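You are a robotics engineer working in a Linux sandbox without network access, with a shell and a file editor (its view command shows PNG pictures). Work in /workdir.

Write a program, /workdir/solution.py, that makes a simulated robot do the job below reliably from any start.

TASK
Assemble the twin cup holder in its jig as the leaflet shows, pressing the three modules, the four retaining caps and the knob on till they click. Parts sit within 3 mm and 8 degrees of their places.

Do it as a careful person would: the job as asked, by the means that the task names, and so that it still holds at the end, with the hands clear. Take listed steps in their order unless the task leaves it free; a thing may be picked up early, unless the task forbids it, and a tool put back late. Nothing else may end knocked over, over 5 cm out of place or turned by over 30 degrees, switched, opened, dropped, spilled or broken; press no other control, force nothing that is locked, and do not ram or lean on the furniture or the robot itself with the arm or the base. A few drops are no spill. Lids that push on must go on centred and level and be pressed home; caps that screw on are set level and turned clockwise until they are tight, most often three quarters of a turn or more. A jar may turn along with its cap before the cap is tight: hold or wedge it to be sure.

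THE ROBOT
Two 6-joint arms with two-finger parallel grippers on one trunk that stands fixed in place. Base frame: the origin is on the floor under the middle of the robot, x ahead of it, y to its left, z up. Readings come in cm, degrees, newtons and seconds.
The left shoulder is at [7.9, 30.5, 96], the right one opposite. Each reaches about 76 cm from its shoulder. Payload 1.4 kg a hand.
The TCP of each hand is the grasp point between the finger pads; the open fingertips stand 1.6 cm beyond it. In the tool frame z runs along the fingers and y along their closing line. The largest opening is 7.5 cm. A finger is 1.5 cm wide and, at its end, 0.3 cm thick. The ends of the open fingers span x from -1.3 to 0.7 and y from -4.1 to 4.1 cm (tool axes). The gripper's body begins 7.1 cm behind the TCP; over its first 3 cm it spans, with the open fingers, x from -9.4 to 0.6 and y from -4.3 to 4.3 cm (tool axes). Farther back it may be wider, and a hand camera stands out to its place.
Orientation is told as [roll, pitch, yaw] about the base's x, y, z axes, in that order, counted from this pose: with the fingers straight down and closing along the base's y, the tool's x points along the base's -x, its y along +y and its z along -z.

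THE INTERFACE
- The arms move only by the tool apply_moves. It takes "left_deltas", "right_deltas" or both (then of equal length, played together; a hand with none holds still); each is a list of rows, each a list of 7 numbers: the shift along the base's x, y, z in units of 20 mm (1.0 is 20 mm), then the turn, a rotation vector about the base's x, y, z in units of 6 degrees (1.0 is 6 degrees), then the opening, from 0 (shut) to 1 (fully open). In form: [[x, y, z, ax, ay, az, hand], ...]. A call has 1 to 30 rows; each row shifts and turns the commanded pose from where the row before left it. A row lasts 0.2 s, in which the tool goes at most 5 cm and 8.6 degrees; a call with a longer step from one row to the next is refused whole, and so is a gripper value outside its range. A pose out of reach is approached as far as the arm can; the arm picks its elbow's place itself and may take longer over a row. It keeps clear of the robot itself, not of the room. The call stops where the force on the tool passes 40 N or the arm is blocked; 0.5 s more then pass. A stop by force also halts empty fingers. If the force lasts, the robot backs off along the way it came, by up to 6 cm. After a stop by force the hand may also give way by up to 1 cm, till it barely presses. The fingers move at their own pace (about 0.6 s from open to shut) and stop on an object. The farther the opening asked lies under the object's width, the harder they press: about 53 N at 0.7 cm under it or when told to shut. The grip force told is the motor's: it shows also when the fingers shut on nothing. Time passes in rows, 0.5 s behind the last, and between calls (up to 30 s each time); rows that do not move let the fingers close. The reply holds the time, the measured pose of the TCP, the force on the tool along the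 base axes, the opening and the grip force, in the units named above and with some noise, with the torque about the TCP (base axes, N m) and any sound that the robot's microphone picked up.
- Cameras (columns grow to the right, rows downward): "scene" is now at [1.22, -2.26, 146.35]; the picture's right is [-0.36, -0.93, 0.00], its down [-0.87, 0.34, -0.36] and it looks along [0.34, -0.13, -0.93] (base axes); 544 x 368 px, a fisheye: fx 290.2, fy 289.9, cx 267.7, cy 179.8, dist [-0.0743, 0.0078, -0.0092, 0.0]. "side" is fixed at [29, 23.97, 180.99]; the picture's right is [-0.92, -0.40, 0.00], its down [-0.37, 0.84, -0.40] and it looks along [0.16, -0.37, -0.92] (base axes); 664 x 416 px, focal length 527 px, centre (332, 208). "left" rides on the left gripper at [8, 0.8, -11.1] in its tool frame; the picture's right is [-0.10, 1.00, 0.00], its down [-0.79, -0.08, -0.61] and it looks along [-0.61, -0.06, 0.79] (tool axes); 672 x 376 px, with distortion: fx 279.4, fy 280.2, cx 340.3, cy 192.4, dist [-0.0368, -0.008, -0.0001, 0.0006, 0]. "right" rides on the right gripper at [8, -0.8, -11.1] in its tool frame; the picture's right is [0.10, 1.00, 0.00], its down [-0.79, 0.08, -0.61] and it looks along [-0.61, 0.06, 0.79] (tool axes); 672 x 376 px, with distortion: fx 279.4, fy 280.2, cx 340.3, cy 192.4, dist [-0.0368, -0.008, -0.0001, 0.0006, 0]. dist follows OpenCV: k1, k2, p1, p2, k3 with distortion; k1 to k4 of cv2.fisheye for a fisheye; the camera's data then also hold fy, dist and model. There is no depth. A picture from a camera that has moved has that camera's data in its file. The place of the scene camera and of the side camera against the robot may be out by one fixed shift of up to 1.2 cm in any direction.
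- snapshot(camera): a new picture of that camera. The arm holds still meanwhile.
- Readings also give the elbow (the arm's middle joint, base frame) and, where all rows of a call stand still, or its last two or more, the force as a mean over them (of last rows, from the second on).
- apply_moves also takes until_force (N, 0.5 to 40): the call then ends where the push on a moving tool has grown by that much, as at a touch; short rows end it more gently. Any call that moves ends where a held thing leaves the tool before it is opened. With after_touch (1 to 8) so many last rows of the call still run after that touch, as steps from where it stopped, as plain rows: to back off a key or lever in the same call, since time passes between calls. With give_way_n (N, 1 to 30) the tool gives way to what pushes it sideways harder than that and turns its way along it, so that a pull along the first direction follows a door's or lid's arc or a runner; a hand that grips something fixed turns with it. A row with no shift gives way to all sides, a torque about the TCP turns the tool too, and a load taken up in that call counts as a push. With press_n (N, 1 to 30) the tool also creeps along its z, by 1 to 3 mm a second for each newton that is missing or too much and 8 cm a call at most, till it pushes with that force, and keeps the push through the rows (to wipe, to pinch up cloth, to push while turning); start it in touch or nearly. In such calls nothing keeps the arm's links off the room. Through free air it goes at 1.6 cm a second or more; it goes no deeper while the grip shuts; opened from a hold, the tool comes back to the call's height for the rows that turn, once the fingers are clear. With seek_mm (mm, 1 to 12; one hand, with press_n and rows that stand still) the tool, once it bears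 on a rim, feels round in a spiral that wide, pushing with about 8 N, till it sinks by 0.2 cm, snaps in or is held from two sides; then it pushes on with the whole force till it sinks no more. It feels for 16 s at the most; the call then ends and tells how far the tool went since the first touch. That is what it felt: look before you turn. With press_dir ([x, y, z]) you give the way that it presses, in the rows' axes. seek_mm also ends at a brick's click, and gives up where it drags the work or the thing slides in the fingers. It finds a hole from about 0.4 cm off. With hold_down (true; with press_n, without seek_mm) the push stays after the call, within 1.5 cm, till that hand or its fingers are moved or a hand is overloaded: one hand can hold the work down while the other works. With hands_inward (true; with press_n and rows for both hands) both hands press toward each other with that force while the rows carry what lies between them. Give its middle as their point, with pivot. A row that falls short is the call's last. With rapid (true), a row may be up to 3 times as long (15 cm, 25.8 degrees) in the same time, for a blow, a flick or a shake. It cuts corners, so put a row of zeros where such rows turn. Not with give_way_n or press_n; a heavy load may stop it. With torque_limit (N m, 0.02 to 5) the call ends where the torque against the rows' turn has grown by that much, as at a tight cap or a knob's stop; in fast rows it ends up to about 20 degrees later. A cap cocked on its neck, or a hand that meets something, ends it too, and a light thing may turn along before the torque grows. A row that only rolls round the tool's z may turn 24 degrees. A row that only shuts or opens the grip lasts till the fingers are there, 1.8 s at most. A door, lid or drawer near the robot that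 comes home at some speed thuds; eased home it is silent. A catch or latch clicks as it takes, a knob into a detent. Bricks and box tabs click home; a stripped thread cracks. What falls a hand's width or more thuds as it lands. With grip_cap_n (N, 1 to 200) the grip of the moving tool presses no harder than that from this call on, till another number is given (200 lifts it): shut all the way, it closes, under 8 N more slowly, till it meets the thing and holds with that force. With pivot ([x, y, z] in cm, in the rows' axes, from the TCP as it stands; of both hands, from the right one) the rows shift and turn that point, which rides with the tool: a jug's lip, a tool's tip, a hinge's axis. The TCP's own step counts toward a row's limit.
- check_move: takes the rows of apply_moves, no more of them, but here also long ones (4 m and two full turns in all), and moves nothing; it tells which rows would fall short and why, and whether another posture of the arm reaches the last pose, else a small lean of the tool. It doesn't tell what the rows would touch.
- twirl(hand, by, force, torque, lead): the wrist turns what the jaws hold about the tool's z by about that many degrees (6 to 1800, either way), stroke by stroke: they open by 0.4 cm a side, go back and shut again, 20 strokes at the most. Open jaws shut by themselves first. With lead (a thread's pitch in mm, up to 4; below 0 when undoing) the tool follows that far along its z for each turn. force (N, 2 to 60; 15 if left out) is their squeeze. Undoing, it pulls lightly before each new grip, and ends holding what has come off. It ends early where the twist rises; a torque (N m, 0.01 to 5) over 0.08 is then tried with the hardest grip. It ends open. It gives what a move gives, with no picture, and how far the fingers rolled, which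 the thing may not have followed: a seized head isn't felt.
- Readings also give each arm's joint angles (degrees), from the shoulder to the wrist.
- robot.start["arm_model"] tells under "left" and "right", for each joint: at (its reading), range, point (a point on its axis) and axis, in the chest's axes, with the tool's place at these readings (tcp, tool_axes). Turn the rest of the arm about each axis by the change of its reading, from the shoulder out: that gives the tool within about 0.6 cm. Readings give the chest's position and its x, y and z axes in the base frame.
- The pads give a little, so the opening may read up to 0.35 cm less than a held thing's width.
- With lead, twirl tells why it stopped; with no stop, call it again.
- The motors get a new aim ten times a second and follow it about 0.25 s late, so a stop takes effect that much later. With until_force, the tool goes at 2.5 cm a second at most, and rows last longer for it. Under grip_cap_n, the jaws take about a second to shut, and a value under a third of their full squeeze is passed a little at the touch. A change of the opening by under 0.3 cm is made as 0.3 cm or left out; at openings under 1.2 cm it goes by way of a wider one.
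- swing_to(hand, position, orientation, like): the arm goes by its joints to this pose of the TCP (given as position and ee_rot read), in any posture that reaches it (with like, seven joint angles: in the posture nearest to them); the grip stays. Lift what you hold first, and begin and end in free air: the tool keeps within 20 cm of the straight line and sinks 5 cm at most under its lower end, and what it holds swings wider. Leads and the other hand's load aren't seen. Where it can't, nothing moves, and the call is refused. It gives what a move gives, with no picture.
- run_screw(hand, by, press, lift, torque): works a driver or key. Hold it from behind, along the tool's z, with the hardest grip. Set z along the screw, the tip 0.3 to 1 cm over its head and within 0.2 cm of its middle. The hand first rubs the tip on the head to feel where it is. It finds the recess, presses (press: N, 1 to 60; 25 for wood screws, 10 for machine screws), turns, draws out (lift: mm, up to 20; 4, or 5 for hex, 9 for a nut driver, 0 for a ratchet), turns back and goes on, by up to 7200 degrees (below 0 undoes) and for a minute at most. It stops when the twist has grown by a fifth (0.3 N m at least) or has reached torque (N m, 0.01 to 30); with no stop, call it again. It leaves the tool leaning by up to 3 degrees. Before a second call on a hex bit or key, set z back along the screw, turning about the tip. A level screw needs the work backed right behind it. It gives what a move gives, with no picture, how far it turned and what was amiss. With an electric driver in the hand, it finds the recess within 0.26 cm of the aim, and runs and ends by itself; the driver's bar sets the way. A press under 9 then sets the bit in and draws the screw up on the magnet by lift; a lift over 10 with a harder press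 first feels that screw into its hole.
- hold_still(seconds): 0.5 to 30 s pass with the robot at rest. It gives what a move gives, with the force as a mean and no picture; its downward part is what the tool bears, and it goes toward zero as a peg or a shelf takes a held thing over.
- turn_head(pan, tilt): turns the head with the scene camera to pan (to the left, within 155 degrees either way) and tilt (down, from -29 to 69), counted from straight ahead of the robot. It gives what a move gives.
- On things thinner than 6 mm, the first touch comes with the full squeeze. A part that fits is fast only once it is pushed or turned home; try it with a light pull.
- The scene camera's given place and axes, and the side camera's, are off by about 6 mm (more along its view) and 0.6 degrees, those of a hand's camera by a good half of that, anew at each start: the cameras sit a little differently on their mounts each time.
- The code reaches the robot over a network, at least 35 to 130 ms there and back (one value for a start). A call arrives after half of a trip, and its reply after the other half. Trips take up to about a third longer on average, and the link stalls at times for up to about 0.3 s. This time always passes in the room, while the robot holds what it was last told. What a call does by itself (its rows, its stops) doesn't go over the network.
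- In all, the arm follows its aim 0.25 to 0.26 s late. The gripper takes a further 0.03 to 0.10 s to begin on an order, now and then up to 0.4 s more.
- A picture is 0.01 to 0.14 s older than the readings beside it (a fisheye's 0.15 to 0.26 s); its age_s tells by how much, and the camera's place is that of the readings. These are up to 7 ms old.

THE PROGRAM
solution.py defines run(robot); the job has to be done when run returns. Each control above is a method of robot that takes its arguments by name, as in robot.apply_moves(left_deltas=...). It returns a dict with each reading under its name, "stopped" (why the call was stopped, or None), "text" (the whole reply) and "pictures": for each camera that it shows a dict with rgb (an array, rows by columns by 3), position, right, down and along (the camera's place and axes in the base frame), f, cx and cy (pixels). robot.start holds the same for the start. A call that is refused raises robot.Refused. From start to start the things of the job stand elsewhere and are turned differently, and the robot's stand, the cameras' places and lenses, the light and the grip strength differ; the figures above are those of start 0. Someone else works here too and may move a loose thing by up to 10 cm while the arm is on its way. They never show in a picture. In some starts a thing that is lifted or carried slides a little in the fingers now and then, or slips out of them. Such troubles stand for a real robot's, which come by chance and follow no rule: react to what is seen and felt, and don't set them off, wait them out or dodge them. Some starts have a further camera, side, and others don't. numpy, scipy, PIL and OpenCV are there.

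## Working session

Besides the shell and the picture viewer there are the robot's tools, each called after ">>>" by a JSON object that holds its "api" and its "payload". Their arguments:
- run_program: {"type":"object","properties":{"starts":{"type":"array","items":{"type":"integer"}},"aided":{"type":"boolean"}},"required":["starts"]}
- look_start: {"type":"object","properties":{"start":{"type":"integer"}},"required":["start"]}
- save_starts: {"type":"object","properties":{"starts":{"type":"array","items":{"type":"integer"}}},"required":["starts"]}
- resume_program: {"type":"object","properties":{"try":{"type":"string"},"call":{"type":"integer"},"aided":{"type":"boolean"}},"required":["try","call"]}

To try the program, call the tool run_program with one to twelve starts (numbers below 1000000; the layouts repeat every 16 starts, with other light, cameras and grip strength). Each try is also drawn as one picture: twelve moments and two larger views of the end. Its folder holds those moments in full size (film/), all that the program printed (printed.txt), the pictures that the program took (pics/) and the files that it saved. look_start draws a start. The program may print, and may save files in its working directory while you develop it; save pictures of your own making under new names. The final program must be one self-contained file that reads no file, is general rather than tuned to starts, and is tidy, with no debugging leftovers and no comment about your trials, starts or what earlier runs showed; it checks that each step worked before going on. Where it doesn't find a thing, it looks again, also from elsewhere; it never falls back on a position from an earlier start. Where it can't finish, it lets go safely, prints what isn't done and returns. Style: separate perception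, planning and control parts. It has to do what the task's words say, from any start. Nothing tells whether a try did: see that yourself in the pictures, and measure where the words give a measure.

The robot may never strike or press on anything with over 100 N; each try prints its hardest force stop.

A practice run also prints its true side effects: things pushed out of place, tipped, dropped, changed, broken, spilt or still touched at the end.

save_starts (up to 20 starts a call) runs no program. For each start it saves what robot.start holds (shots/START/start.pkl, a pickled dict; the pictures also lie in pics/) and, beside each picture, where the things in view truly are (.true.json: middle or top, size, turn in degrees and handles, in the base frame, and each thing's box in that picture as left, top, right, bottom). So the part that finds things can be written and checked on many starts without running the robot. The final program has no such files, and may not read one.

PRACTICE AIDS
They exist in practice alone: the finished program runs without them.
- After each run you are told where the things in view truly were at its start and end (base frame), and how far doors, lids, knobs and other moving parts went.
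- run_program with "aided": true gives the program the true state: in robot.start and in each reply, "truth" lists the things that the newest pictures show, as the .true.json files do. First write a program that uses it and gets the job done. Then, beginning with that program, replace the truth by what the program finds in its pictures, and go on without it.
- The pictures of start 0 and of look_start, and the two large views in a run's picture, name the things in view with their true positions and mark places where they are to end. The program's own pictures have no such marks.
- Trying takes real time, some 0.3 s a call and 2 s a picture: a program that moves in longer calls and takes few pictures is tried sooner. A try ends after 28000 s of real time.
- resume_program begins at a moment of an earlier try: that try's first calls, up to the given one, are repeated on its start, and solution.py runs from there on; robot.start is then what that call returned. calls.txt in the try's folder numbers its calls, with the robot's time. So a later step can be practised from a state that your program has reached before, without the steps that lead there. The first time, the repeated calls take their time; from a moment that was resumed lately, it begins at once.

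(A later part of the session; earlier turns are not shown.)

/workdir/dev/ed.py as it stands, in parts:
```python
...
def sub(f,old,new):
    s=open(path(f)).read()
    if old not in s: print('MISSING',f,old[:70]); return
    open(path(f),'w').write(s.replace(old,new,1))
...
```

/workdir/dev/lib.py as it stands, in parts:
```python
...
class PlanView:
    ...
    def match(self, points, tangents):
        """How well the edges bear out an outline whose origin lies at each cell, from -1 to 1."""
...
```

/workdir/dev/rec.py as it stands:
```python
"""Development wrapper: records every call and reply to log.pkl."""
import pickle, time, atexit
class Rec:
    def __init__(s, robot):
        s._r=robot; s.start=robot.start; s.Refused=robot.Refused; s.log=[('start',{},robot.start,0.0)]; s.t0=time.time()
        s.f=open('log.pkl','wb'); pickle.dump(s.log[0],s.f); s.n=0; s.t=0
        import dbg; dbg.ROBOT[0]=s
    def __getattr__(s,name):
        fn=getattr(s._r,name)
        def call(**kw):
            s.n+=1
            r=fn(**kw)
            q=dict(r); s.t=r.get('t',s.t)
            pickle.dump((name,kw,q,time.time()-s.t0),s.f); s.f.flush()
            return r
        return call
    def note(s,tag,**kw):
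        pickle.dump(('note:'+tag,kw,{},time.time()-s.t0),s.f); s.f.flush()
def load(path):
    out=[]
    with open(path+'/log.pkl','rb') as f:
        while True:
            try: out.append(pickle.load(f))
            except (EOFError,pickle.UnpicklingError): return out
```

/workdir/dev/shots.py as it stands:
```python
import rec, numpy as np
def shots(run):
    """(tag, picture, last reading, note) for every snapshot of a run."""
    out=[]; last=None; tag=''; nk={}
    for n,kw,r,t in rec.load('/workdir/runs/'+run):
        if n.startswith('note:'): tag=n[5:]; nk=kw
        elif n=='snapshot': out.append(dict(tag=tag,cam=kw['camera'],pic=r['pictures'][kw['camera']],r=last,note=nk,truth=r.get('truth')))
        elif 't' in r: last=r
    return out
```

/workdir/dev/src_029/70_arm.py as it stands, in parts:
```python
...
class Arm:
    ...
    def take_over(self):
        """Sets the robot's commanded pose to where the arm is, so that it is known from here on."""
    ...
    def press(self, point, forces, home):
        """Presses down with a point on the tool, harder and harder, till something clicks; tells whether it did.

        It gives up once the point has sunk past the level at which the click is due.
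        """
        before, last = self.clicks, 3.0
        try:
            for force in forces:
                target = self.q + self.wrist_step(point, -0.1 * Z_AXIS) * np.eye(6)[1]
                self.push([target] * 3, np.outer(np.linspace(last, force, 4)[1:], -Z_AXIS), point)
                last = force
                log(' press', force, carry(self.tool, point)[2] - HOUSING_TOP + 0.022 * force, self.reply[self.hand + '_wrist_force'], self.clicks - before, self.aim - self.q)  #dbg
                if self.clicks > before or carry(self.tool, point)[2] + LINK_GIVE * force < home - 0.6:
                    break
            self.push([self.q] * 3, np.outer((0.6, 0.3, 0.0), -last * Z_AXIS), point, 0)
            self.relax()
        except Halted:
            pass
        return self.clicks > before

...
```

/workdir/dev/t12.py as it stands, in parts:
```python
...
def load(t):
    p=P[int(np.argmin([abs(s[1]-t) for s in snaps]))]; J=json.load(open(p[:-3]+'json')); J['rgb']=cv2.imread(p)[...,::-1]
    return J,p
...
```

View /tmp/a.png

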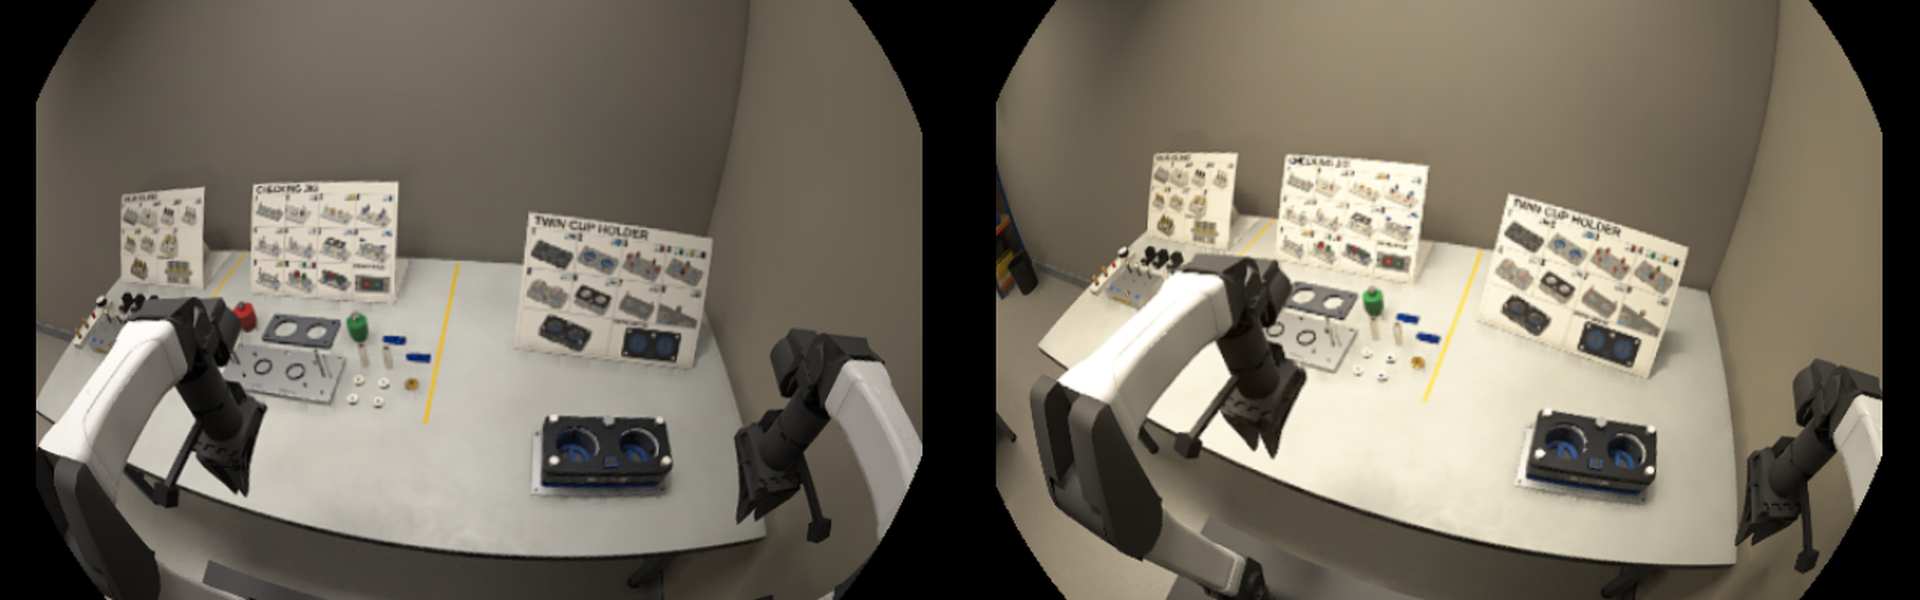

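```bash
cd /workdir/dev; sed -n 505,545p /workdir/runs/032_start415/out.txt; awk '$0 ~ /t *= *9(4[0-9]|5[0-2])/ || $0 ~ / 9(4[0-9]|5[0-2])\.[0-9]/' /workdir/runs/032_start415/calls.txt | cut -c1-260 | head -20; cat src/72_hands.py
```

```text
929   placed #195 .87 .90 81 [.00 .00 1.54 -.17 -.50 .82]
931   anchor #196 .92 496 [-.01 -.04 .00 .08 -.01 -.04]
934     trim [.31 .23 .25 .00] [.05 .28 -.03 .53 .18 .07]
938  poke right .72 15.00 [.13 -.54 1.16]
939  press 10 2.14 [-3.6, -1.5, 11.4] 0 [-.04 4.74 1.52 -.67 -.04 .01]
940  press 18 2.16 [-2.8, -2.0, 19.0] 0 [.02 7.18 2.91 -1.03 -.15 -.01]
942  press 24 2.20 [-2.9, -1.4, 26.6] 0 [-.02 9.15 4.02 -1.48 -.10 -.03]
943  press 29 1.72 [-.4, -.6, 28.4] 0 [-.01 10.17 4.69 -1.93 -.19 .01]
945   TEXT heard snap
945  press 33 1.54 [3.2, .5, 7.0] 1 [-.01 12.21 4.52 -.40 .31 .00]
949   TEXT right hand out of reach, approached as far as the arm can row 1 (row 1: the arm can't take that pose from this posture; short by 4.4 cm and 6.0 degrees)
949   HALT a pose is out of reach [-.02 -10.38 8.13 -.65 .01 .01]
950 SETBACK Overreach('a pose is out of reach')
952   anchor #197 .94 510 [-.14 .16 .04 .07 -.02 .26]
952   placed #198 .65 .86 49 [.00 -.01 .02 .30 -.50 .21]
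955   anchor #199 .91 564 [-.10 .18 -.00 .04 .12 .23]
956     trim [1.21 -.47 .56 .00] [-.02 1.26 .00 -.71 .58 -.12]
959  poke right .78 15.00 [.15 -.01 .03]
960  press 10 .86 [-3.3, -.7, 11.2] 0 [.00 4.58 1.61 -.18 -.14 -.09]
962  press 18 .93 [-.4, .1, 20.4] 0 [-.04 7.34 2.95 -.43 -.12 -.12]
963  press 24 .83 [-2.9, -1.4, 26.9] 0 [-.07 9.06 4.15 -.92 -.25 -.20]
964   HALT stopped in row 4 (right hand): the arm was blocked (hand on something outside); the commanded pose is now the measured one [.04 11.06 5.58 -1.21 -.40 -.30]
967   anchor #200 .93 568 [.09 -.10 .02 .12 -.09 -.16]
967   placed #201 .86 .91 44 [-.01 .00 -.05 -.08 -.05 -.32]
969   anchor #202 .94 553 [-.05 .08 .03 .13 .00 .10]
970     trim [.76 -.52 .58 -.00] [-.08 .94 -.07 -.91 .78 -.06]
971     trim [-.00 .42 .19 .00] [-.01 -.08 .08 -.03 .16 .01]
972     trim [-.00 .38 .00 .00] [-.05 .04 -.08 .25 -.12 -.03]
973     trim [-.00 .21 .26 .00] [.03 .02 -.02 .17 .16 .02]
976  poke right .78 15.00 [.12 -.13 -.07]
977  press 10 .86 [-4.2, -.5, 11.2] 0 [-.04 4.73 1.55 -.49 -.15 -.07]
979  press 18 .93 [-3.6, -.4, 20.3] 0 [-.04 7.31 2.93 -.69 -.24 -.18]
980  press 24 .90 [-3.0, -.6, 25.8] 0 [-.01 9.14 4.04 -1.07 -.36 -.20]
982  press 29 .45 [-1.9, -.9, 30.9] 0 [.02 10.30 4.77 -1.51 -.43 -.31]
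983   HALT stopped in row 3 (right hand): the arm was blocked (hand on something outside); the commanded pose is now the measured one [-.03 12.90 6.10 -2.23 -.58 -.36]
985   anchor #203 .93 559 [.08 -.16 .01 -.03 -.01 -.23]
985   placed #204 .84 .89 44 [-.00 .00 -.05 -.03 -.10 -.35]
985 DONE lamp
985 STATE 600 cpu 91.68 MB 368
985 plan charger right  lean 25 55 cost 10.12 place None .00 pad [.00 .00 2.00]
992   anchor #205 .92 295 [-.11 -.02 -.15 -.39 .20 .02]
563 940.5 s apply_moves
564 941.9 s apply_moves
565 943.3 s apply_moves
566 945.2 s apply_moves
567 946.6 s apply_moves
568 947.9 s apply_moves
569 948.7 s apply_moves
570 949.5 s swing_to
571 952.4 s apply_moves
572 952.4 s snapshot
# ======================================================================================
# Control: both arms, and looking about
# ======================================================================================

class Hands:
    """Moves the two arms over the bench, one at a time."""

    def __init__(self, arms, world):
        self.arms, self.world, self.busy = arms, world, None

    @property
    def clicks(self):
        return sum(arm.clicks for arm in self.arms.values())

    def space(self, without=None):
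        return Space(self.world, {hand: arm.calibration for hand, arm in self.arms.items()}, without)

    def _go(self, arm, tool, hold=None):
        """Moves a hand through free air, slowly if it holds a part."""
        load = carry(hold.pose, hold.part.kind.shape.skin[::5]) if hold else np.zeros((0, 3))
        space, arm.calibration.local = self.space(hold and hold.part), np.eye(4)

        def cross():
            way = transit(space, arm.hand, arm.tool, tool, max(arm.width, arm.grip), load)
            arm.glide(way, pace=0.65 if hold else 1.0, free=True)
        try:
            cross()
        except Overreach:       # a stretched arm may just graze the end of its reach on the way
            cross()

    def _get_clear(self, arm, opening):
        """Lifts the hand till its fingers can go to an opening without meeting anything."""
        relief, widths = self.space().relief, np.linspace(arm.width, opening, 9)
        for _ in range(2):
            spare = relief.clearance(finger_points(np.array([arm.tool] * len(widths)), widths), Relief.NEAR).min()
            if spare < 0.3:
                arm.rise(min(1.5 - spare, HOVER))

    def park(self, but=None):
        for arm in self.arms.values():
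            if arm is not but and norm(arm.tool[:3, 3] - PARK[arm.hand][:3, 3]) > 5:
                self._go(arm, PARK[arm.hand])

    def travel(self, arm, tool, hold=None, opening=None):
        """Brings one hand to a pose, with the other out of its way."""
        self.park(but=arm)
        if arm is not self.busy:    # a stop of the other arm resets this one's commanded pose, too
            self.busy = arm
            arm.take_over()
        if opening not in (None, arm.grip):
            self._get_clear(arm, opening)
            arm.grip = opening
        self._go(arm, tool, hold)

    def face(self, point, distance, bearing=0.0, lean=0.0, hands=HANDS):
        """Brings a hand's camera to look at a point; gives that arm, or None if none can."""
        space, options = self.space(), []
        for hand in hands:
            cost, tool = viewpoint(space, hand, point, distance, bearing, lean)
            options.append((cost + norm(self.arms[hand].tool[:3, 3] - point) / 15, hand, tool))
        cost, hand, tool = min(options, key=lambda option: option[0])
        if cost >= NEVER:
            return None
        try:
            self.travel(self.arms[hand], tool, opening=MAX_OPENING)
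        except Halted:
            self.world.failures.append((hand, tool))
            return None
        return self.arms[hand]


def find_housing(robot, arms):
    """The housing's pose. Each arm whose camera shows it gets its first calibration from that."""
    pictures = {camera: Picture(data) for camera, data in robot.start["pictures"].items()}
    for hand, arm in arms.items():
        arm.place(pictures[hand])
        pictures[hand].cover_hand(arm.tool, arm.width)
    for pan in (0, -30, 30, -15, None):
        fits = {camera: fit for camera, picture in pictures.items() if (fit := discover_housing(picture))}
        if fits:
            break
        if pan is None:
            raise Impasse("the housing is nowhere to be seen")
        robot.turn_head(pan=pan, tilt=60)
        for arm in arms.values():
            arm.glide([arm.calibration.readings(pose(attitude(pan - 20 * SIDE[arm.hand], 20), PARK[arm.hand][:3, 3]))])
        pictures = {hand: arm.look() for hand, arm in arms.items()}
        pictures["scene"] = Picture(robot.snapshot(camera="scene")["pictures"]["scene"])
    housing = agreed_housing(fits)
    for hand, arm in arms.items():
        if hand in fits and norm(fits[hand].pose[:3, 3] - housing[:3, 3]) < 8:
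            arm.calibration.learn(arm.q, arm.trend, pictures[hand], fits[hand], housing)
    return housing


class Scout:
    """Looks about with the hands' cameras, to calibrate the arms and to find the parts."""

    HOUSING_VIEWS = ((30, 0, 10), (22, 60, 5), (22, 0, 35), (22, -60, 5), (26, 30, 20), (26, -30, 20), (34, 0, 25))
    SPOTS = [(x, y) for k, y in enumerate((-10, 6, 21)) for x in (-36, -21, -6, 9, 24)[::(-1) ** k]]

    def __init__(self, hands, watcher):
        self.hands, self.watcher, self.world = hands, watcher, hands.world

    def calibrate(self, hand):
        good = 0
        for view in self.HOUSING_VIEWS:
            arm = self.hands.face(self.world.housing[:3, 3], *view, hands=[hand])
            good += bool(arm) and self.watcher.anchor(arm, arm.look(), doubt=1.0 if arm.calibration.views else 2.5)
            if good == 4:
                return
        if good < 2:
            raise Impasse(f"the {hand} hand's camera can't make out the housing")

    def _photograph(self, survey, spot, distance, bearing=0.0, lean=0.0, hands=HANDS):
        arm = self.hands.face(spot, distance, bearing, lean, hands)
        if arm:
            picture = arm.look()
            self.watcher.anchor(arm, picture)
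            survey.add(picture, spot)

    def sweep(self, offset=(0, 0), bearing=0.0, first=False):
        """Pictures of the whole bench, each spot taken by the nearer hand."""
        survey = Survey(self.world)
        spots = carry(self.world.housing, [(*np.add(spot, offset), TABLE_Z - HOUSING_TOP) for spot in self.SPOTS])
        for hand in HANDS:
            if first:
                self.calibrate(hand)
            for spot in spots:
                if hand == min(HANDS, key=lambda h: norm(spot - BASE[h])):
                    self._photograph(survey, spot, 33, bearing, hands=[hand])
        return survey

    def take_stock(self):
        """Calibrates the arms and finds the parts."""
        survey = self.sweep(first=True)
        if not all([survey.complete(kind) for kind in LARGEST_FIRST]):
            survey.views += self.sweep((5, -4), 30).views
            for kind in LARGEST_FIRST:
                survey.complete(kind)

    def _search_housing(self, kind, place, floor):
        """Looks for a missing part on and in the housing, above all near a place."""
        survey, middle = HousingSurvey(self.world), self.world.housing[:3, 3]
        spot = middle + np.clip((place - middle) * (1, 1, 0), -5, 5)
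        for bearing, lean in ((0, 0), (60, -10), (-60, -10)):
            self._photograph(survey, spot, 24, bearing, lean)
        return survey.complete(kind, True, floor)

    def search(self, kind, place=None):
        """Looks for a missing part: about the place where it was last, on the housing, then over the whole bench."""
        survey, housing = Survey(self.world), self.world.housing
        for bearing in () if place is None else (0, 60, -60):
            self._photograph(survey, np.r_[place[:2], TABLE_Z], 30, bearing)
            for other in LARGEST_FIRST:
                survey.complete(other, True, 0.6)
            if not self.world.missing(kind):
                return
        over = place is not None and (np.abs(carry(inverse(housing), place)[:2]) < (14, 8)).all()
        if over and self._search_housing(kind, place, 0.7):
            return
        for offset, bearing, floor, aloft in (((0, 0), -30, 0.55, 0.7), ((5, -4), 30, 0.4, 0.38)):
            survey.views += self.sweep(offset, bearing).views
            if survey.complete(kind, True, floor) or self._search_housing(kind, housing[:3, 3], aloft):
                return

    def inspect(self, part):
        """Looks at a part from several sides, till it is clear which way round it lies."""
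        for bearing in (0, 70, -70):
            if part.certainty < 0.2 and (arm := self.hands.face(part.middle, 20, bearing, 20)):
                self.watcher.locate(arm, part)
        part.certainty = max(part.certainty, 0.2)
```

```bash
cd /workdir/dev; cat src/90_job.py; cat calls.py
```

```text
# ======================================================================================
# The job
# ======================================================================================

class Job:
    """Works through the leaflet."""

    MOVES_PER_PART = 24

    def __init__(self, robot):
        arms = {hand: Arm(robot, hand) for hand in HANDS}
        for arm in arms.values():
            arm.take_over()
        self.world = World(find_housing(robot, arms))
        self.hands, self.watcher = Hands(arms, self.world), Watcher(self.world)
        self.scout = Scout(self.hands, self.watcher)
        self.handler = Handler(self.hands, self.watcher, self.scout)

    def _next_part(self, kind):
        """The loose part of a kind that lies best. One that has gone astray is searched for first."""
        world, place, self.handler.lost_at = self.world, self.handler.lost_at, None
        if world.missing(kind) and (place is not None or not world.loose(kind)):
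            self.scout.search(kind, place)
        if not world.loose(kind):
            raise Impasse(f"a {kind.name} is nowhere to be seen")
        return min(world.loose(kind),
                   key=lambda part: (not part.aloft, part.setbacks // 2, norm(part.middle - world.housing[:3, 3])))

    def fit_one(self, kind):
        """Brings one more part of a kind into the housing."""
        wanted, trouble = len(self.world.free_places(kind)) - 1, "it takes too many moves"
        for _ in range(self.MOVES_PER_PART):
            try:
                self.handler.advance(self._next_part(kind))
            except Setback as setback:
                log('SETBACK', repr(setback))  #dbg
                trouble = setback
            if len(self.world.free_places(kind)) == wanted:
                return
        raise Impasse(f"a {kind.name} does not get into the housing ({trouble})")

    def assemble(self):
        self.scout.take_stock()
        for kind in KINDS.values():
            while self.world.free_places(kind):
                self.fit_one(kind)

    def remaining(self):
        return ", ".join(f"{count} x {kind.name}" for kind in KINDS.values()
                         if (count := len(self.world.free_places(kind))))

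    def withdraw(self):
        """Takes both hands clear of the work."""
        for _ in range(3):
            with suppress(Halted):
                self.hands.park()


def run(robot):
    try:
        job = Job(robot)
    except (Impasse, Setback) as trouble:
        print(f"Nothing is assembled: {trouble}.")
        return
    try:
        job.assemble()
        print("The cup holder is assembled.")
    except (Impasse, Setback) as trouble:
        print(f"Not finished: {trouble}. Still to be fitted: {job.remaining()}.")
    job.withdraw()
"""python calls.py RUN t0 t1 [every]: readings of the calls in a time span"""
from dv import *
L=rec.load('/workdir/runs/'+sys.argv[1]); t0,t1=map(float,sys.argv[2:4]); ev=int(sys.argv[4]) if len(sys.argv)>4 else 1; k=0
for n,kw,r,t in L:
    if 't' in r and t0<=r['t']<=t1:
        k+=1
        if (k-1)%ev: continue
        h='left' if 'left_deltas' in kw or kw.get('hand',kw.get('camera'))=='left' else 'right'
        rows=np.array(kw.get(h+'_deltas',[[0]*7]))
        print(f"{r['t']:.0f}",n[:5],h[0],len(rows),np.round(rows[:,:6].sum(0)*np.repeat([2,6],3),1),r[h+'_position'],r[h+'_joint angles'],r[h+'_wrist_force'],r[h+'_width'],(r['stopped'] or '')[:70])
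```

```bash
cd /workdir/dev; python calls.py 032_start415 936 954; python - <<'E'
from dv import *
L=rec.load('/workdir/runs/032_start415')
for n,kw,r,t in L:
    if 't' in r and 944<=r['t']<=950:
        print(r['t'], n, np.round(np.array(kw.get('right_deltas',[[0]*7])),2).tolist()); print('   ', r['text'][:900])
E
```

```text
938 apply r 8 [-0.7 -0.3 -2.  -0.9  2.5  0. ] [50.19, -13.02, 83.47] [20.9, 51.8, 0.0, 62.2, 56.2, 89.9, 1.3] [-6.0, -2.5, 8.2] 0.0 
939 apply r 4 [-0.9 -0.3 -1.1 -0.9  2.2  0.1] [50.13, -13.04, 83.41] [20.9, 51.8, 0.0, 62.3, 56.2, 89.9, 1.3] [-3.6, -1.5, 11.4] 0.0 
940 apply r 4 [-1.4 -0.6 -2.5 -1.4  3.5  0. ] [50.04, -13.1, 83.24] [20.8, 51.9, 0.0, 62.4, 56.3, 89.9, 1.3] [-2.8, -2.0, 19.0] 0.0 
942 apply r 4 [-1.1 -0.5 -1.9 -1.   2.6 -0. ] [49.98, -13.15, 83.16] [20.8, 52.0, 0.0, 62.4, 56.4, 90.0, 1.2] [-2.9, -1.4, 26.6] 0.0 
943 apply r 4 [-1.  -0.4 -1.5 -0.9  2.1  0. ] [49.68, -13.27, 82.57] [20.8, 52.7, 0.0, 62.6, 56.6, 90.0, 1.2] [-0.4, -0.6, 28.4] 0.0 
945 apply r 4 [-0.8 -0.3 -1.6 -0.6  1.6 -0. ] [50.31, -13.21, 82.3] [20.8, 52.5, 0.0, 63.5, 54.2, 90.5, 1.2] [3.2, 0.5, 7.0] 0.0 
947 apply r 4 [  6.3   2.3  10.7   5.7 -15.8  -0. ] [55.4, -11.22, 89.4] [20.9, 51.0, 0.0, 51.2, 55.3, 90.5, 1.3] [0.8, -0.3, -1.1] 0.0 
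948 apply r 2 [  5.1   2.    7.1   4.5 -11.8  -0. ] [60.98, -9.14, 100.66] [20.8, 59.1, 0.0, 15.5, 65.3, 90.4, 1.3] [-1.4, -0.6, 1.8] 0.0 
949 apply r 10 [  2.9   1.1  15.    6.3 -16.2  -0. ] [60.49, -9.33, 99.14] [20.8, 60.0, 0.0, 16.1, 66.6, 90.4, 1.3] [-0.9, -0.6, -0.3] 0.0 
950 swing r 1 [0 0 0 0 0 0] [60.97, -9.21, 100.85] [20.8, 58.8, 0.0, 15.5, 65.3, 90.4, 1.4] [-2.0, -0.7, 1.7] 0.0 
952 apply r 11 [-14.3  -4.7 -10.8 -10.7  28.7   1.9] [46.81, -14.3, 87.36] [21.0, 44.2, 0.0, 66.9, 62.4, 90.1, 1.0] [6.6, 2.5, 1.1] 7.44 
945.2 apply_moves [[-0.14, -0.06, -0.43, -0.04, 0.1, -0.0, 0.0], [-0.13, -0.05, -0.18, -0.03, 0.08, 0.0, 0.0], [-0.13, -0.05, -0.18, -0.03, 0.08, 0.0, 0.0], [0.0, 0.0, 0.0, 0.0, 0.0, 0.0, 0.0]]
    t: 945.2
left_position: [26.01, 33.37, 99.18]
left_ee_rot: [1.6, -1.5, -0.9]
left_wrist_force: [0.3, -0.8, -0.3]
left_ft_torque: [0.02, 0.0, -0.01]
left_width: 2.49
left_finger_force: 0.1
left_joint angles: [-6.8, -7.2, 0.0, 108.4, 77.0, 91.4, -7.6]
left_elbow: [4.7, 29.8, 122.2]
right_position: [50.31, -13.21, 82.3]
right_ee_rot: [-0.3, -9.9, 19.6]
right_wrist_force: [3.2, 0.5, 7.0]
right_ft_torque: [-0.06, 0.0, -0.01]
right_width: 0.0
right_finger_force: 0.4
right_joint angles: [20.8, 52.5, 0.0, 63.5, 54.2, 90.5, 1.2]
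right_elbow: [27.49, -21.89, 112.11]
right joints allow a turn about the tool's z of: [120.0, -120.0]
chest position: [-0.02, -0.02, 95.99]
chest axes: [[1.0, 0.0, 0.0001], [0.0, 1.0, 0.0], [-0.0001, 0.0, 1.0]]
head pan, tilt: [-28.7, 52.5]
heard: snap
946.6 apply_moves [[0.75, 0.26, 1.11, 0.2, -0.59, -0.0, 0.0], [0.75, 0.26, 1.11, 0.2, -0.59, -0.0, 0.0], [0.88, 0.33, 1.52, 0.27, -0.72, 0.0, 0.0], [0.78, 0.29, 1.6, 0.27, -0.72, 0.0, 0.0]]
    t: 946.6
left_position: [26.01, 33.37, 99.18]
left_ee_rot: [1.6, -1.5, -0.9]
left_wrist_force: [-0.5, 1.4, -0.5]
left_ft_torque: [-0.01, -0.05, -0.04]
left_width: 2.49
left_finger_force: 0.1
left_joint angles: [-6.8, -7.2, 0.0, 108.4, 77.0, 91.4, -7.6]
left_elbow: [4.7, 29.8, 122.2]
right_position: [55.4, -11.22, 89.4]
right_ee_rot: [0.0, -22.5, 19.5]
right_wrist_force: [0.8, -0.3, -1.1]
right_ft_torque: [0.02, 0.02, 0.02]
right_width: 0.0
right_finger_force: 0.1
right_joint angles: [20.9, 51.0, 0.0, 51.2, 55.3, 90.5, 1.3]
right_elbow: [27.0, -22.01, 112.59]
right joints allow a turn about the tool's z of: [120.0, -120.0]
chest position: [-0.01, -0.02, 95.99]
chest axes: [[1.0, 0.0, 0.0], [0.0, 1.0, 0.0], [0.0, 0.0, 1.0]]
head pan, tilt: [-28.7, 52.5]
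947.9 apply_moves [[1.27, 0.5, 1.79, 0.37, -0.98, -0.0, 0.0], [1.27, 0.5, 1.79, 0.37, -0.98, -0.0, 0.0]]
    t: 947.9
left_position: [26.01, 33.37, 99.18]
left_ee_rot: [1.6, -1.5, -0.9]
left_wrist_force: [-0.2, -0.6, -0.1]
left_ft_torque: [-0.02, -0.01, -0.02]
left_width: 2.49
left_finger_force: 0.0
left_joint angles: [-6.8, -7.2, 0.0, 108.4, 77.0, 91.4, -7.6]
left_elbow: [4.7, 29.8, 122.2]
right_position: [60.98, -9.14, 100.66]
right_ee_rot: [0.7, -40.1, 19.1]
right_wrist_force: [-1.4, -0.6, 1.8]
right_ft_torque: [0.01, -0.02, 0.0]
right_width: 0.0
right_finger_force: 0.0
right_joint angles: [20.8, 59.1, 0.0, 15.5, 65.3, 90.4, 1.3]
right_elbow: [29.01, -21.23, 109.59]
right joints allow a turn about the tool's z of: [20.0, -30.0]
chest position: [-0.01, -0.02, 95.99]
chest axes: [[1.0, 0.0, 0.0], [0.0, 1.0, 0.0], [0.0, 0.0, 1.0]]
head pan, tilt: [-28.7, 52.5]
948.7 apply_moves [[0.92, 0.34, 2.07, 0.38, -0.99, -0.0, 0.0], [0.92, 0.34, 2.07, 0.38, -0.99, -0.0, 0.0], [0.92, 0.34, 2.07, 0.38, -0.99, -0.0, 0.0], [-0.05, -0.02, 0.07, 0.0, -0.0, -0.0, 0.0], [-0.09, -0.03, 0.1, 0.0, -0.0, 0.0, 0.0], [-0.1, -0.04, 0.09, 0.0, -0.0, -0.0, 0.0], [-0.68, -0.26, 0.4, -0.11, 0.28, 0.0, 0.0], [-0.26, -0.1, 0.41, -0.0, 0.0, 0.0, 0.0], [-0.13, -0.05, 0.2, -0.0, 0.0, -0.0, 0.0], [0.0, 0.0, 0.0, 0.0, 0.0, 0.0, 0.0]]
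    t: 948.7
left_position: [26.01, 33.37, 99.18]
left_ee_rot: [1.6, -1.5, -0.9]
left_wrist_force: [1.2, 0.1, 0.3]
left_ft_torque: [0.03, 0.02, -0.02]
left_width: 2.49
left_finger_force: 0.1
left_joint angles: [-6.8, -7.2, 0.0, 108.4, 77.0, 91.4, -7.6]
left_elbow: [4.7, 29.8, 122.2]
right_position: [60.49, -9.33, 99.14]
right_ee_rot: [0.6, -37.4, 19.1]
right_wrist_force: [-0.9, -0.6, -0.3]
right_ft_torque: [0.0, -0.03, 0.0]
right_width: 0.0
right_finger_force: 0.1
right_joint angles: [20.8, 60.0, 0.0, 16.1, 66.6, 90.4, 1.3]
right_elbow: [29.19, -21.2, 109.2]
right hand out of reach, approached as far as the arm can: row 1 (row 1: the arm can't take that pose from this posture; short by 4.4 cm and 6.0 degrees)
right joints allow a turn about the tool's z of: [20.0, -30.0]
chest position: [-0.01, -0.02, 95.99]
chest axes: [[1.0, 0.0, 0.0], [0.0, 1.0, 0.0], [0.0, 0.0, 1.0]]
head pan, tilt: [-28
949.5 swing_to [[0, 0, 0, 0, 0, 0, 0]]
    t: 949.5
left_position: [26.01, 33.37, 99.18]
left_ee_rot: [1.6, -1.5, -0.9]
left_wrist_force: [-0.1, -1.0, -0.5]
left_ft_torque: [0.02, -0.01, 0.02]
left_width: 2.49
left_finger_force: 0.1
left_joint angles: [-6.8, -7.2, 0.0, 108.4, 77.0, 91.4, -7.6]
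left_elbow: [4.7, 29.8, 122.2]
right_position: [60.97, -9.21, 100.85]
right_ee_rot: [0.7, -40.3, 19.0]
right_wrist_force: [-2.0, -0.7, 1.7]
right_ft_torque: [0.02, -0.05, 0.0]
right_width: 0.0
right_finger_force: 0.1
right_joint angles: [20.8, 58.8, 0.0, 15.5, 65.3, 90.4, 1.4]
right_elbow: [28.99, -21.31, 109.68]
chest position: [-0.01, -0.02, 95.99]
chest axes: [[1.0, 0.0, 0.0], [0.0, 1.0, 0.0], [0.0, 0.0, 1.0]]
head pan, tilt: [-28.7, 52.5]
```

```bash
cd /workdir/runs; python - <<'E'
import glob,re,numpy as np,collections
rows=[]
for f in sorted(glob.glob('0[2-3]*/out.txt')):
    for l in open(f):
        m=re.match(r'(\d+)\s+press (\d+) (\S+) \[(\S+), (\S+), (\S+)\] (\d)',l)
        if m: rows.append((f,int(m[1]),int(m[2]),float(m[6]),int(m[7])))
print(len(rows))
by=collections.defaultdict(list)
for r in rows: by[r[2]].append(r[3])
for k in sorted(by): a=np.array(by[k]); print(k,len(a),np.percentile(a,[0,1,5,50,95,100]).round(1))
for r in rows:
    if r[3]<r[2]*0.6-1: print(r)
E
grep -n "CLICK_FORCES\|\.press(" /workdir/dev/src/*.py; grep -c "out of reach" /workdir/runs/03[02]_*/out.txt
```

```text
617
10 366 [ 8.2  9.   9.7 11.1 12.6 14.5]
18 209 [14.6 15.9 16.6 18.4 21.4 23.8]
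24 36 [18.4 19.4 21.6 23.8 26.7 26.9]
29 5 [28.4 28.4 28.4 28.8 30.6 30.9]
33 1 [7. 7. 7. 7. 7. 7.]
('032_start415/out.txt', 945, 33, 7.0, 1)
/workdir/dev/src/80_fit.py:6:CLICK_FORCES = (10, 18, 24, 29, 33, 37, 41)
/workdir/dev/src/80_fit.py:163:        if self.offset()[2] > self.ASTRIDE and not self.arm.press(point, CLICK_FORCES[:1], home):
/workdir/dev/src/80_fit.py:169:        return self.arm.press(point, CLICK_FORCES[:self.presses + 1], home) or self.presses == 3
/workdir/dev/src/85_handle.py:195:            arm.press(TIP_EDGE, forces, carry(goal, top)[2])
/workdir/dev/src/85_handle.py:224:            arm = self._poke(part, goal, CLICK_FORCES if kind.clicks else (6,))
/workdir/runs/030_start307/out.txt:0
/workdir/runs/030_start314/out.txt:0
/workdir/runs/030_start315/out.txt:0
/workdir/runs/030_start316/out.txt:0
/workdir/runs/030_start317/out.txt:0
/workdir/runs/030_start318/out.txt:0
/workdir/runs/030_start319/out.txt:0
/workdir/runs/030_start323/out.txt:0
/workdir/runs/030_start330/out.txt:0
/workdir/runs/030_start335/out.txt:0
/workdir/runs/032_start400/out.txt:0
/workdir/runs/032_start401/out.txt:0
/workdir/runs/032_start402/out.txt:0
/workdir/runs/032_start403/out.txt:0
/workdir/runs/032_start410/out.txt:0
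/workdir/runs/032_start412/out.txt:0
/workdir/runs/032_start414/out.txt:0
/workdir/runs/032_start415/out.txt:3
/workdir/runs/032_start418/out.txt:0
/workdir/runs/032_start419/out.txt:0
```

```bash
cd /workdir/dev; python - <<'E'
from ed import *
sub('70', '''                last = force
''', '''                last = force
                if self.reply[self.hand + "_wrist_force"][2] < force / 2 - 2:       # the push is gone: none to take off
                    self.take_over()
                    last = 0.0
''')
E
sed -n '/def press/,/return self.clicks/p' src/70_arm.py; python build.py final; wc /workdir/solution.py; awk 'length>120' /workdir/solution.py | wc -l; grep -n "dbg\|log(\|/workdir\|pickle\|open(\|truth" /workdir/solution.py; python -m pyflakes /workdir/solution.py 2>&1 | head; python -c "
import importlib.util,sys
s=importlib.util.spec_from_file_location('s','/workdir/solution.py'); m=importlib.util.module_from_spec(s); s.loader.exec_module(m); print('ok', m.run)"; cp /workdir/solution.py final_033.py; grep -n "#" /workdir/solution.py | grep -v "====" | cut -c1-170
```

```text
    def press(self, point, forces, home):
        """Presses down with a point on the tool, harder and harder, till something clicks; tells whether it did.

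        It gives up once the point has sunk past the level at which the click is due.
        """
        before, last = self.clicks, 3.0
        try:
            for force in forces:
                target = self.q + self.wrist_step(point, -0.1 * Z_AXIS) * np.eye(6)[1]
                self.push([target] * 3, np.outer(np.linspace(last, force, 4)[1:], -Z_AXIS), point)
                last = force
                if self.reply[self.hand + "_wrist_force"][2] < force / 2 - 2:       # the push is gone: none to take off
                    self.take_over()
                    last = 0.0
                log(' press', force, carry(self.tool, point)[2] - HOUSING_TOP + 0.022 * force, self.reply[self.hand + '_wrist_force'], self.clicks - before, self.aim - self.q)  #dbg
                if self.clicks > before or carry(self.tool, point)[2] + LINK_GIVE * force < home - 0.6:
                    break
            self.push([self.q] * 3, np.outer((0.6, 0.3, 0.0), -last * Z_AXIS), point, 0)
            self.relax()
        except Halted:
            pass
        return self.clicks > before
  3209  19835 166002 /workdir/solution.py
0
869:    tone = cv2.GaussianBlur(np.log(grey + 25), (0, 0), blur)
1393:    def learn(self, q, trend, picture, fit, truth, unsure=0.0):
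1395:        camera = truth @ inverse(fit.pose) @ picture.pose
1396:        to_camera = lever(camera[:3, 3] - truth[:3, 3])
1416:        seen = self.tool(q, trend) @ self.camera() @ inverse(camera) @ truth
1418:        left = np.linalg.solve(known + spread(0.2, 0.2), known @ gap(seen, truth))
1419:        self.local = truth @ inverse(nudge(truth, left))
1588:        truth = cover.pose if cover else world.housing
1589:        if len(edges_in_view(picture, shape, truth)) < 150 or unit(picture.pose[:3, 3] - truth[:3, 3])[2] < 0.15:
1594:            fit = fit_housing(picture, truth, doubt, hiders)
1595:        foreseen = norm(gap(fit.pose, truth)[:3]) < 0.5
1599:        arm.calibration.learn(arm.q, arm.trend, picture, fit, truth)
python3.13: No module named pyflakes
17:# Geometry
105:# Models: shapes
226:        # Edges that lie within the body or in a flat part of its skin don't show.
292:# Models: the robot
294:# Joints are counted alike for both arms: azimuth, shoulder, elbow, wrist pitch, wrist side, roll.
303:STIFFNESS = np.array([80, 80, 80, 10, 10, 10.0]) * DEG      # N m per degree
304:LINK_GIVE = 0.022                                           # cm per N that the links yield, unseen by the readings
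307:TIP = np.array([0.05, 0.0, 1.6])                            # middle of the fingertips, in the tool frame
308:TIP_EDGE = np.array([0.55, 0.0, 1.58])                      # their edge that touches first when the hand leans
309:PAD = np.array([0.05, 0.0, 1.2])                            # where the fingertips pinch a part
394:# Outlines of one finger in the tool frame, with the jaws shut: the outer edge of the face toward
395:# the camera, and the far edge of the gripping face.
439:# Models: the cup holder
441:# The housing's frame lies in the middle of its top face: x to the right, y to the back, z up.
442:# A part's frame lies in the middle of its underside, as it stands when fitted.
448:# The jig is fixed to the bench. Boxes (x from, x to, y from, y to, height) stand for what else is there:
449:# the things of the next station, the leaflet on its stand, and the wall.
452:LEAFLET_ZONE = (-30, 29, 24.7, 30)      # where it may stand: x from, x to, its foot's least y, and its lean
455:TUMBLE = 11.0       # how far a dropped part commonly gets
457:UPRIGHT_PROFILE = pose(rot(0, 90))      # lets a prism's outline stand in the x-z plane
550:    folds: int          # its symmetry about z; 0 if it is round
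551:    downs: list         # the directions in its frame that point down when it lies stably, upright first
553:    entry: float        # how far above its place it first meets the housing
554:    spare: float = 0.0  # how far above its place it may be let go
556:    corners: tuple = ()     # the corners (signs of x and y) that may go first into its pocket
562:        self.two_faced = self.module or self.name == "bezel"     # it looks much the same the other way round
640:        # The four tabs round a ring's place lie on the axes of its frame, like the walls of a pocket.
666:# Perception: pictures and edge fitting
788:    support: float = 0.0        # share of the edges in view that the picture bears out
789:    count: int = 0              # edge points in view
791:    likeness: float = 0.0       # share that it bears out at least roughly
861:# Perception: searching for outlines
990:# Perception: finding the parts
993:# For each colour its span of hues, its least saturation and its least chroma.
1021:    margin: float = 1.0     # by how much it beats the best unlike pose
1229:        if kind.colour == "dark":       # its shadow is a part of the blob
1272:            # The rim that matched may be the upper or the lower one.
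1343:# Perception: where the hand truly is
1362:        self.local = np.eye(4)      # a last correction, good near the posture of the latest view
1423:# Perception: what is known of the job
1430:    certainty: float = 0.0  # how sure it is which way round it lies, from 0 to 1
1431:    place: int = None       # the index of its place in the housing, once it is there
1433:    stuck: bool = False     # whether it sits in its place but has to come out again
1450:        self.failures = []      # (hand, tool pose) pairs from which something went wrong
1451:        self.phantoms = []      # places where a part was thought to lie, but wasn't found
1527:# Perception: looking with a hand's camera
1687:            found[0].score += 0.2       # seen from above, the flanks of one that lies on its side barely show
1725:# Perception: the survey of the bench
1804:# Planning: clearance
1808:NEVER = 1e3     # the cost of what can't be done
1818:        heights = np.full(self.SIZE, TABLE_Z - 0.1, np.float32)      # the soft arm may graze the table
1907:# Planning: grasps and regrasps
1913:HOVER = 4.5      # how far over a grasp the hand stops to look
1953:    place: int = None       # the index of the place in the housing; None for a stop on the table
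1954:    release: float = 0.0    # how far above its place it has to be let go
1955:    drag: np.ndarray = None     # the fingers' way, if they don't grip the part but draw it over the table
1956:    weight: float = 2.5         # how hard they bear on it meanwhile, in N
2054:        most = 0 if kind.flat else 3 if kind.stud else 2        # angle steps by which it may lean as it is set down
2090:# Planning: drawing a part over the table to where it can be gripped
2094:SHIFT_COST = {True: 5.0, False: 25.0}       # for flat parts, and for those that may tip over
2134:        body = carry(lifted(tools, TABLE_Z - skin[:, 2].max()), BODY_CLOUD) + way[:, None, None]    # after a slip
2137:        # A part that tips over is to fall toward the robot, so it is touched lightly; else its foot would shoot away.
2200:# Planning: paths
2242:# Planning: where to look and press from
2289:# Control: one arm
2496:                if self.reply[self.hand + "_wrist_force"][2] < force / 2 - 2:       # the push is gone: none to take off
2509:        with suppress(Halted):      # the fingers move even if the arm can't hold its aim
2534:# Control: both arms, and looking about
2560:        except Overreach:       # a stretched arm may just graze the end of its reach on the way
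2579:        if arm is not self.busy:    # a stop of the other arm resets this one's commanded pose, too
2708:# Control: fitting a held part
2718:    INSET = 0.25        # how far within a pocket's walls a part's corner is dipped
2719:    ASTRIDE = -0.52     # below this offset a cap or the knob is past the tip of its post
2720:    # For parts that go in level: how well they are aimed, and how deep they are once they have found their way.
2723:    # The attempts in which a part goes in corner first.
2890:# Control: handling the parts
2898:        self.lost_at = None     # where a part that is missing was last known to be
2899:        self.trying = None      # the hand and the tool pose of the step in hand
3038:        if kind.stud and goal[2, 2] < 0.99:     # it may roll
3108:        if move.place is not None:      # of the part's like turns, take the one that ends as its place is turned
3142:# The jobTraceback (most recent call last):
  File "<string>", line 3, in <module>
    s=importlib.util.spec_from_file_location('s','/workdir/solution.py'); m=importlib.util.module_from_spec(s); s.loader.exec_module(m); print('ok', m.run)
                                                                                                                ~~~~~~~~~~~~~~~~~~~~^^^
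  File "<frozen importlib._bootstrap_external>", line 1023, in exec_module
  File "<frozen importlib._bootstrap>", line 488, in _call_with_frames_removed
  File "/workdir/solution.py", line 1530, in <module>
    @dataclass
     ^^^^^^^^^
    return wrap(cls)
    return _process_class(cls, init, repr, eq, order, unsafe_hash,
                          frozen, match_args, kw_only, slots,
                          weakref_slot)
    and _is_type(type, cls, dataclasses, dataclasses.KW_ONLY,
        ~~~~~~~~^^^^^^^^^^^^^^^^^^^^^^^^^^^^^^^^^^^^^^^^^^^^^
                 _is_kw_only))):
                 ^^^^^^^^^^^^
    ns = sys.modules.get(cls.__module__).__dict__
         ^^^^^^^^^^^^^^^^^^^^^^^^^^^^^^^^^^^^^^^^
AttributeError: 'NoneType' object has no attribute '__dict__'. Did you mean: '__dir__'?
```

```bash
cd /workdir/dev; sed -n 1526,1545p /workdir/solution.py; grep -n ': "' src/*.py | grep -v "f\"\|{" | head; grep -n "truth" src/*.py | grep -v "#dbg"; sed -n '/def learn/,/self.local = /p' src/50_calibration.py; sed -n '/def anchor/,/^    def [a-z_]*(self.*[^r]):$/p' src/57_watch.py | head -50; grep -n "truth" *.py | grep -v "^final\|^lib" | head
```

```text
# ======================================================================================
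# Perception: looking with a hand's camera
# ======================================================================================

@dataclass
class Hold:
    """A part in a hand, and its pose in the tool frame."""
    arm: "Arm"
    part: Part
    pose: np.ndarray
    width: float

    def __post_init__(self):
        self.first = self.pose

    def allows(self, where):
        """Whether the part can have slid to that pose in the fingers."""
        slide = gap(where @ inverse(self.first) @ shift(*PAD), shift(*PAD))
        return norm(slide[:3]) < 2.0 and (norm(slide[3:]) < 15 or not self.part.kind.flat)

src/57_watch.py:8:    arm: "Arm"
src/50_calibration.py:52:    def learn(self, q, trend, picture, fit, truth, unsure=0.0):
src/50_calibration.py:54:        camera = truth @ inverse(fit.pose) @ picture.pose
src/50_calibration.py:55:        to_camera = lever(camera[:3, 3] - truth[:3, 3])
src/50_calibration.py:75:        seen = self.tool(q, trend) @ self.camera() @ inverse(camera) @ truth
src/50_calibration.py:77:        left = np.linalg.solve(known + spread(0.2, 0.2), known @ gap(seen, truth))
src/50_calibration.py:78:        self.local = truth @ inverse(nudge(truth, left))
src/57_watch.py:63:        truth = cover.pose if cover else world.housing
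src/57_watch.py:64:        if len(edges_in_view(picture, shape, truth)) < 150 or unit(picture.pose[:3, 3] - truth[:3, 3])[2] < 0.15:
src/57_watch.py:69:            fit = fit_housing(picture, truth, doubt, hiders)
src/57_watch.py:71:        foreseen = norm(gap(fit.pose, truth)[:3]) < 0.5
src/57_watch.py:75:        arm.calibration.learn(arm.q, arm.trend, picture, fit, truth)
    def learn(self, q, trend, picture, fit, truth, unsure=0.0):
        """Takes in that a thing fitted in the picture truly has a pose (known but for the covariance unsure)."""
        camera = truth @ inverse(fit.pose) @ picture.pose
        to_camera = lever(camera[:3, 3] - truth[:3, 3])
        variance = np.linalg.inv(fit.information + spread(50, 100)) + unsure
        weight = np.linalg.cholesky(np.linalg.inv(to_camera @ variance @ to_camera.T + self.SCATTER)).T
        self.views.append((q, self._traits(q, trend), camera, weight))
        self.views = self.views[:15] + self.views[15:][-60:]
        qs, traits, cameras, weights = (np.array(column) for column in zip(*self.views))

        def misfit(values):
            errors = gap(self._tool(values, qs, traits) @ nudge(self.mount, values[3:9]), cameras)
            return (weights @ errors[..., None])[..., 0]

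        errors = misfit(self.values)
        slopes = np.stack([misfit(self.values + step) - errors for step in np.eye(len(self.values)) * 0.01], -1) * 100
        trust = np.ones(len(qs))
        for _ in range(4):
            weighted = (slopes * trust[:, None, None]).reshape(-1, len(self.values))
            step = -np.linalg.solve(weighted.T @ slopes.reshape(weighted.shape) + self.prior,
                                    weighted.T @ errors.ravel() + self.prior @ (self.values - self.USUAL))
            trust = 1 / (1 + ((errors + slopes @ step) ** 2).sum(1) / 25)
        self.values, self.local = self.values + step, np.eye(4)
    def anchor(self, arm, picture, hiders=(), without=None, doubt=0.3):
        """Places the arm and its picture against the housing, or against the bezel once that covers it."""
        world = self.world
        cover = world.cover(without)
        covering = KINDS["bezel"].shape, KINDS["cap"].shape
        hiders = list(hiders) + [body for body in world.fitted(without) if body[0] not in covering]
        shape = cover_shape(world.taken_places(KINDS["cap"])) if cover else HOUSING
        truth = cover.pose if cover else world.housing
        if len(edges_in_view(picture, shape, truth)) < 150 or unit(picture.pose[:3, 3] - truth[:3, 3])[2] < 0.15:
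            return False
        if cover:
            fit = self._fit_cover(picture, cover, shape, carry(arm.tool, PAD), hiders)
        else:
            fit = fit_housing(picture, truth, doubt, hiders)
        log('  anchor', dump('anchor', picture, ('bezel' if cover else 'H', fit.pose)), fit.support, fit.count, gap(fit.pose, truth))  #dbg
        foreseen = norm(gap(fit.pose, truth)[:3]) < 0.5
        glimpse = foreseen and fit.count > 50 and fit.support > 0.75
        if not glimpse and (fit.count < 100 or fit.support < (0.45 if cover else 0.5 if foreseen else 0.65)):
            return False
        arm.calibration.learn(arm.q, arm.trend, picture, fit, truth)
        arm.place(picture)
        return True

    def in_hand(self, hold, picture, loose=1.0):
dims.py:17:            # start from the truth, shifted like the other parts
dv.py:97:def truth_at(run,t):
dv.py:101:        if r.get('truth'): out=r['truth']
e5.py:2:between('57','        fit = fit_edges(picture, shape, truth, spread(0.6, 1.0), hiders) if cover','        arm.calibration.learn(arm.q, arm.trend, picture, fit, truth)','''        if cover:
e5.py:3:            starts = truth, Finder(picture).aligned(cover.kind, truth, 1.0)[1]
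e5.py:7:            fit = fit_housing(picture, truth, doubt, hiders)
e5.py:8:        log('  anchor', dump('anchor', picture, ('bezel' if cover else 'H', fit.pose)), fit.support, fit.count, gap(fit.pose, truth))  #dbg
e5.py:9:        glimpse = fit.count > 50 and fit.support > 0.75 and norm(gap(fit.pose, truth)[:3]) < 0.5
ev_cover.py:13:    truth=bezel(s); starts=truth,Finder(p).aligned(BZ,truth,1.0)[1]
ev_cover.py:14:    return max((fit_edges(p,BZ.shape,st,prior,hiders) for st in starts),key=lambda f:f.support),truth
```

```bash
cd /workdir/dev; sed -i 's/\btruth\b/site/g' src/50_calibration.py src/57_watch.py; sed -i 's/    arm: "Arm"/    arm: object/' src/57_watch.py; sed -i 's/"""Takes in that a thing fitted in the picture truly has a pose (known but for the covariance unsure)."""/"""Takes in that a thing fitted in the picture stands at a site (a pose known but for the covariance unsure)."""/' src/50_calibration.py; grep -n "\bsite\b" src/*.py | cut -c1-150; python build.py final; awk 'length>120' /workdir/solution.py; grep -n "dbg\| log(\|/workdir\|pickle\|open(\|truth" /workdir/solution.py; python -c "
import importlib.util,sys
s=importlib.util.spec_from_file_location('s','/workdir/solution.py'); m=importlib.util.module_from_spec(s); s.loader.exec_module(m); print('ok', m.run)"; diff <(cat final_029.py) /workdir/solution.py | grep -c '^[<>]'; sed -n 1,16p /workdir/solution.py
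```

```text
src/50_calibration.py:52:    def learn(self, q, trend, picture, fit, site, unsure=0.0):
src/50_calibration.py:53:        """Takes in that a thing fitted in the picture stands at a site (a pose known but for the covariance unsure)."""
src/50_calibration.py:54:        camera = site @ inverse(fit.pose) @ picture.pose
src/50_calibration.py:55:        to_camera = lever(camera[:3, 3] - site[:3, 3])
src/50_calibration.py:75:        seen = self.tool(q, trend) @ self.camera() @ inverse(camera) @ site
src/50_calibration.py:77:        left = np.linalg.solve(known + spread(0.2, 0.2), known @ gap(seen, site))
src/50_calibration.py:78:        self.local = site @ inverse(nudge(site, left))
src/57_watch.py:63:        site = cover.pose if cover else world.housing
src/57_watch.py:64:        if len(edges_in_view(picture, shape, site)) < 150 or unit(picture.pose[:3, 3] - site[:3, 3])[2] < 0.15:
src/57_watch.py:69:            fit = fit_housing(picture, site, doubt, hiders)
src/57_watch.py:70:        log('  anchor', dump('anchor', picture, ('bezel' if cover else 'H', fit.pose)), fit.support, fit.count, gap(fit.pose, site)
src/57_watch.py:71:        foreseen = norm(gap(fit.pose, site)[:3]) < 0.5
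src/57_watch.py:75:        arm.calibration.learn(arm.q, arm.trend, picture, fit, site)
ok <function run at 0x7f34c0bdbba0>
143
"""Assembles the twin cup holder in its jig, in the order of the leaflet.

The file has five parts: geometry and models, perception, planning, control, and the job itself.
Lengths are in cm and angles in degrees unless a name says otherwise; poses are 4 x 4 matrices.
"""
import itertools
from contextlib import suppress
from copy import copy
from dataclasses import dataclass, field
from functools import cache

import cv2
import numpy as np
from scipy.spatial.transform import Rotation

# ======================================================================================
```

```bash
cd /workdir/dev; cp /workdir/solution.py final_033.py; md5sum /workdir/solution.py
```

```text
c001e7e12389c583bfa2586eeb017389  /workdir/solution.py
```

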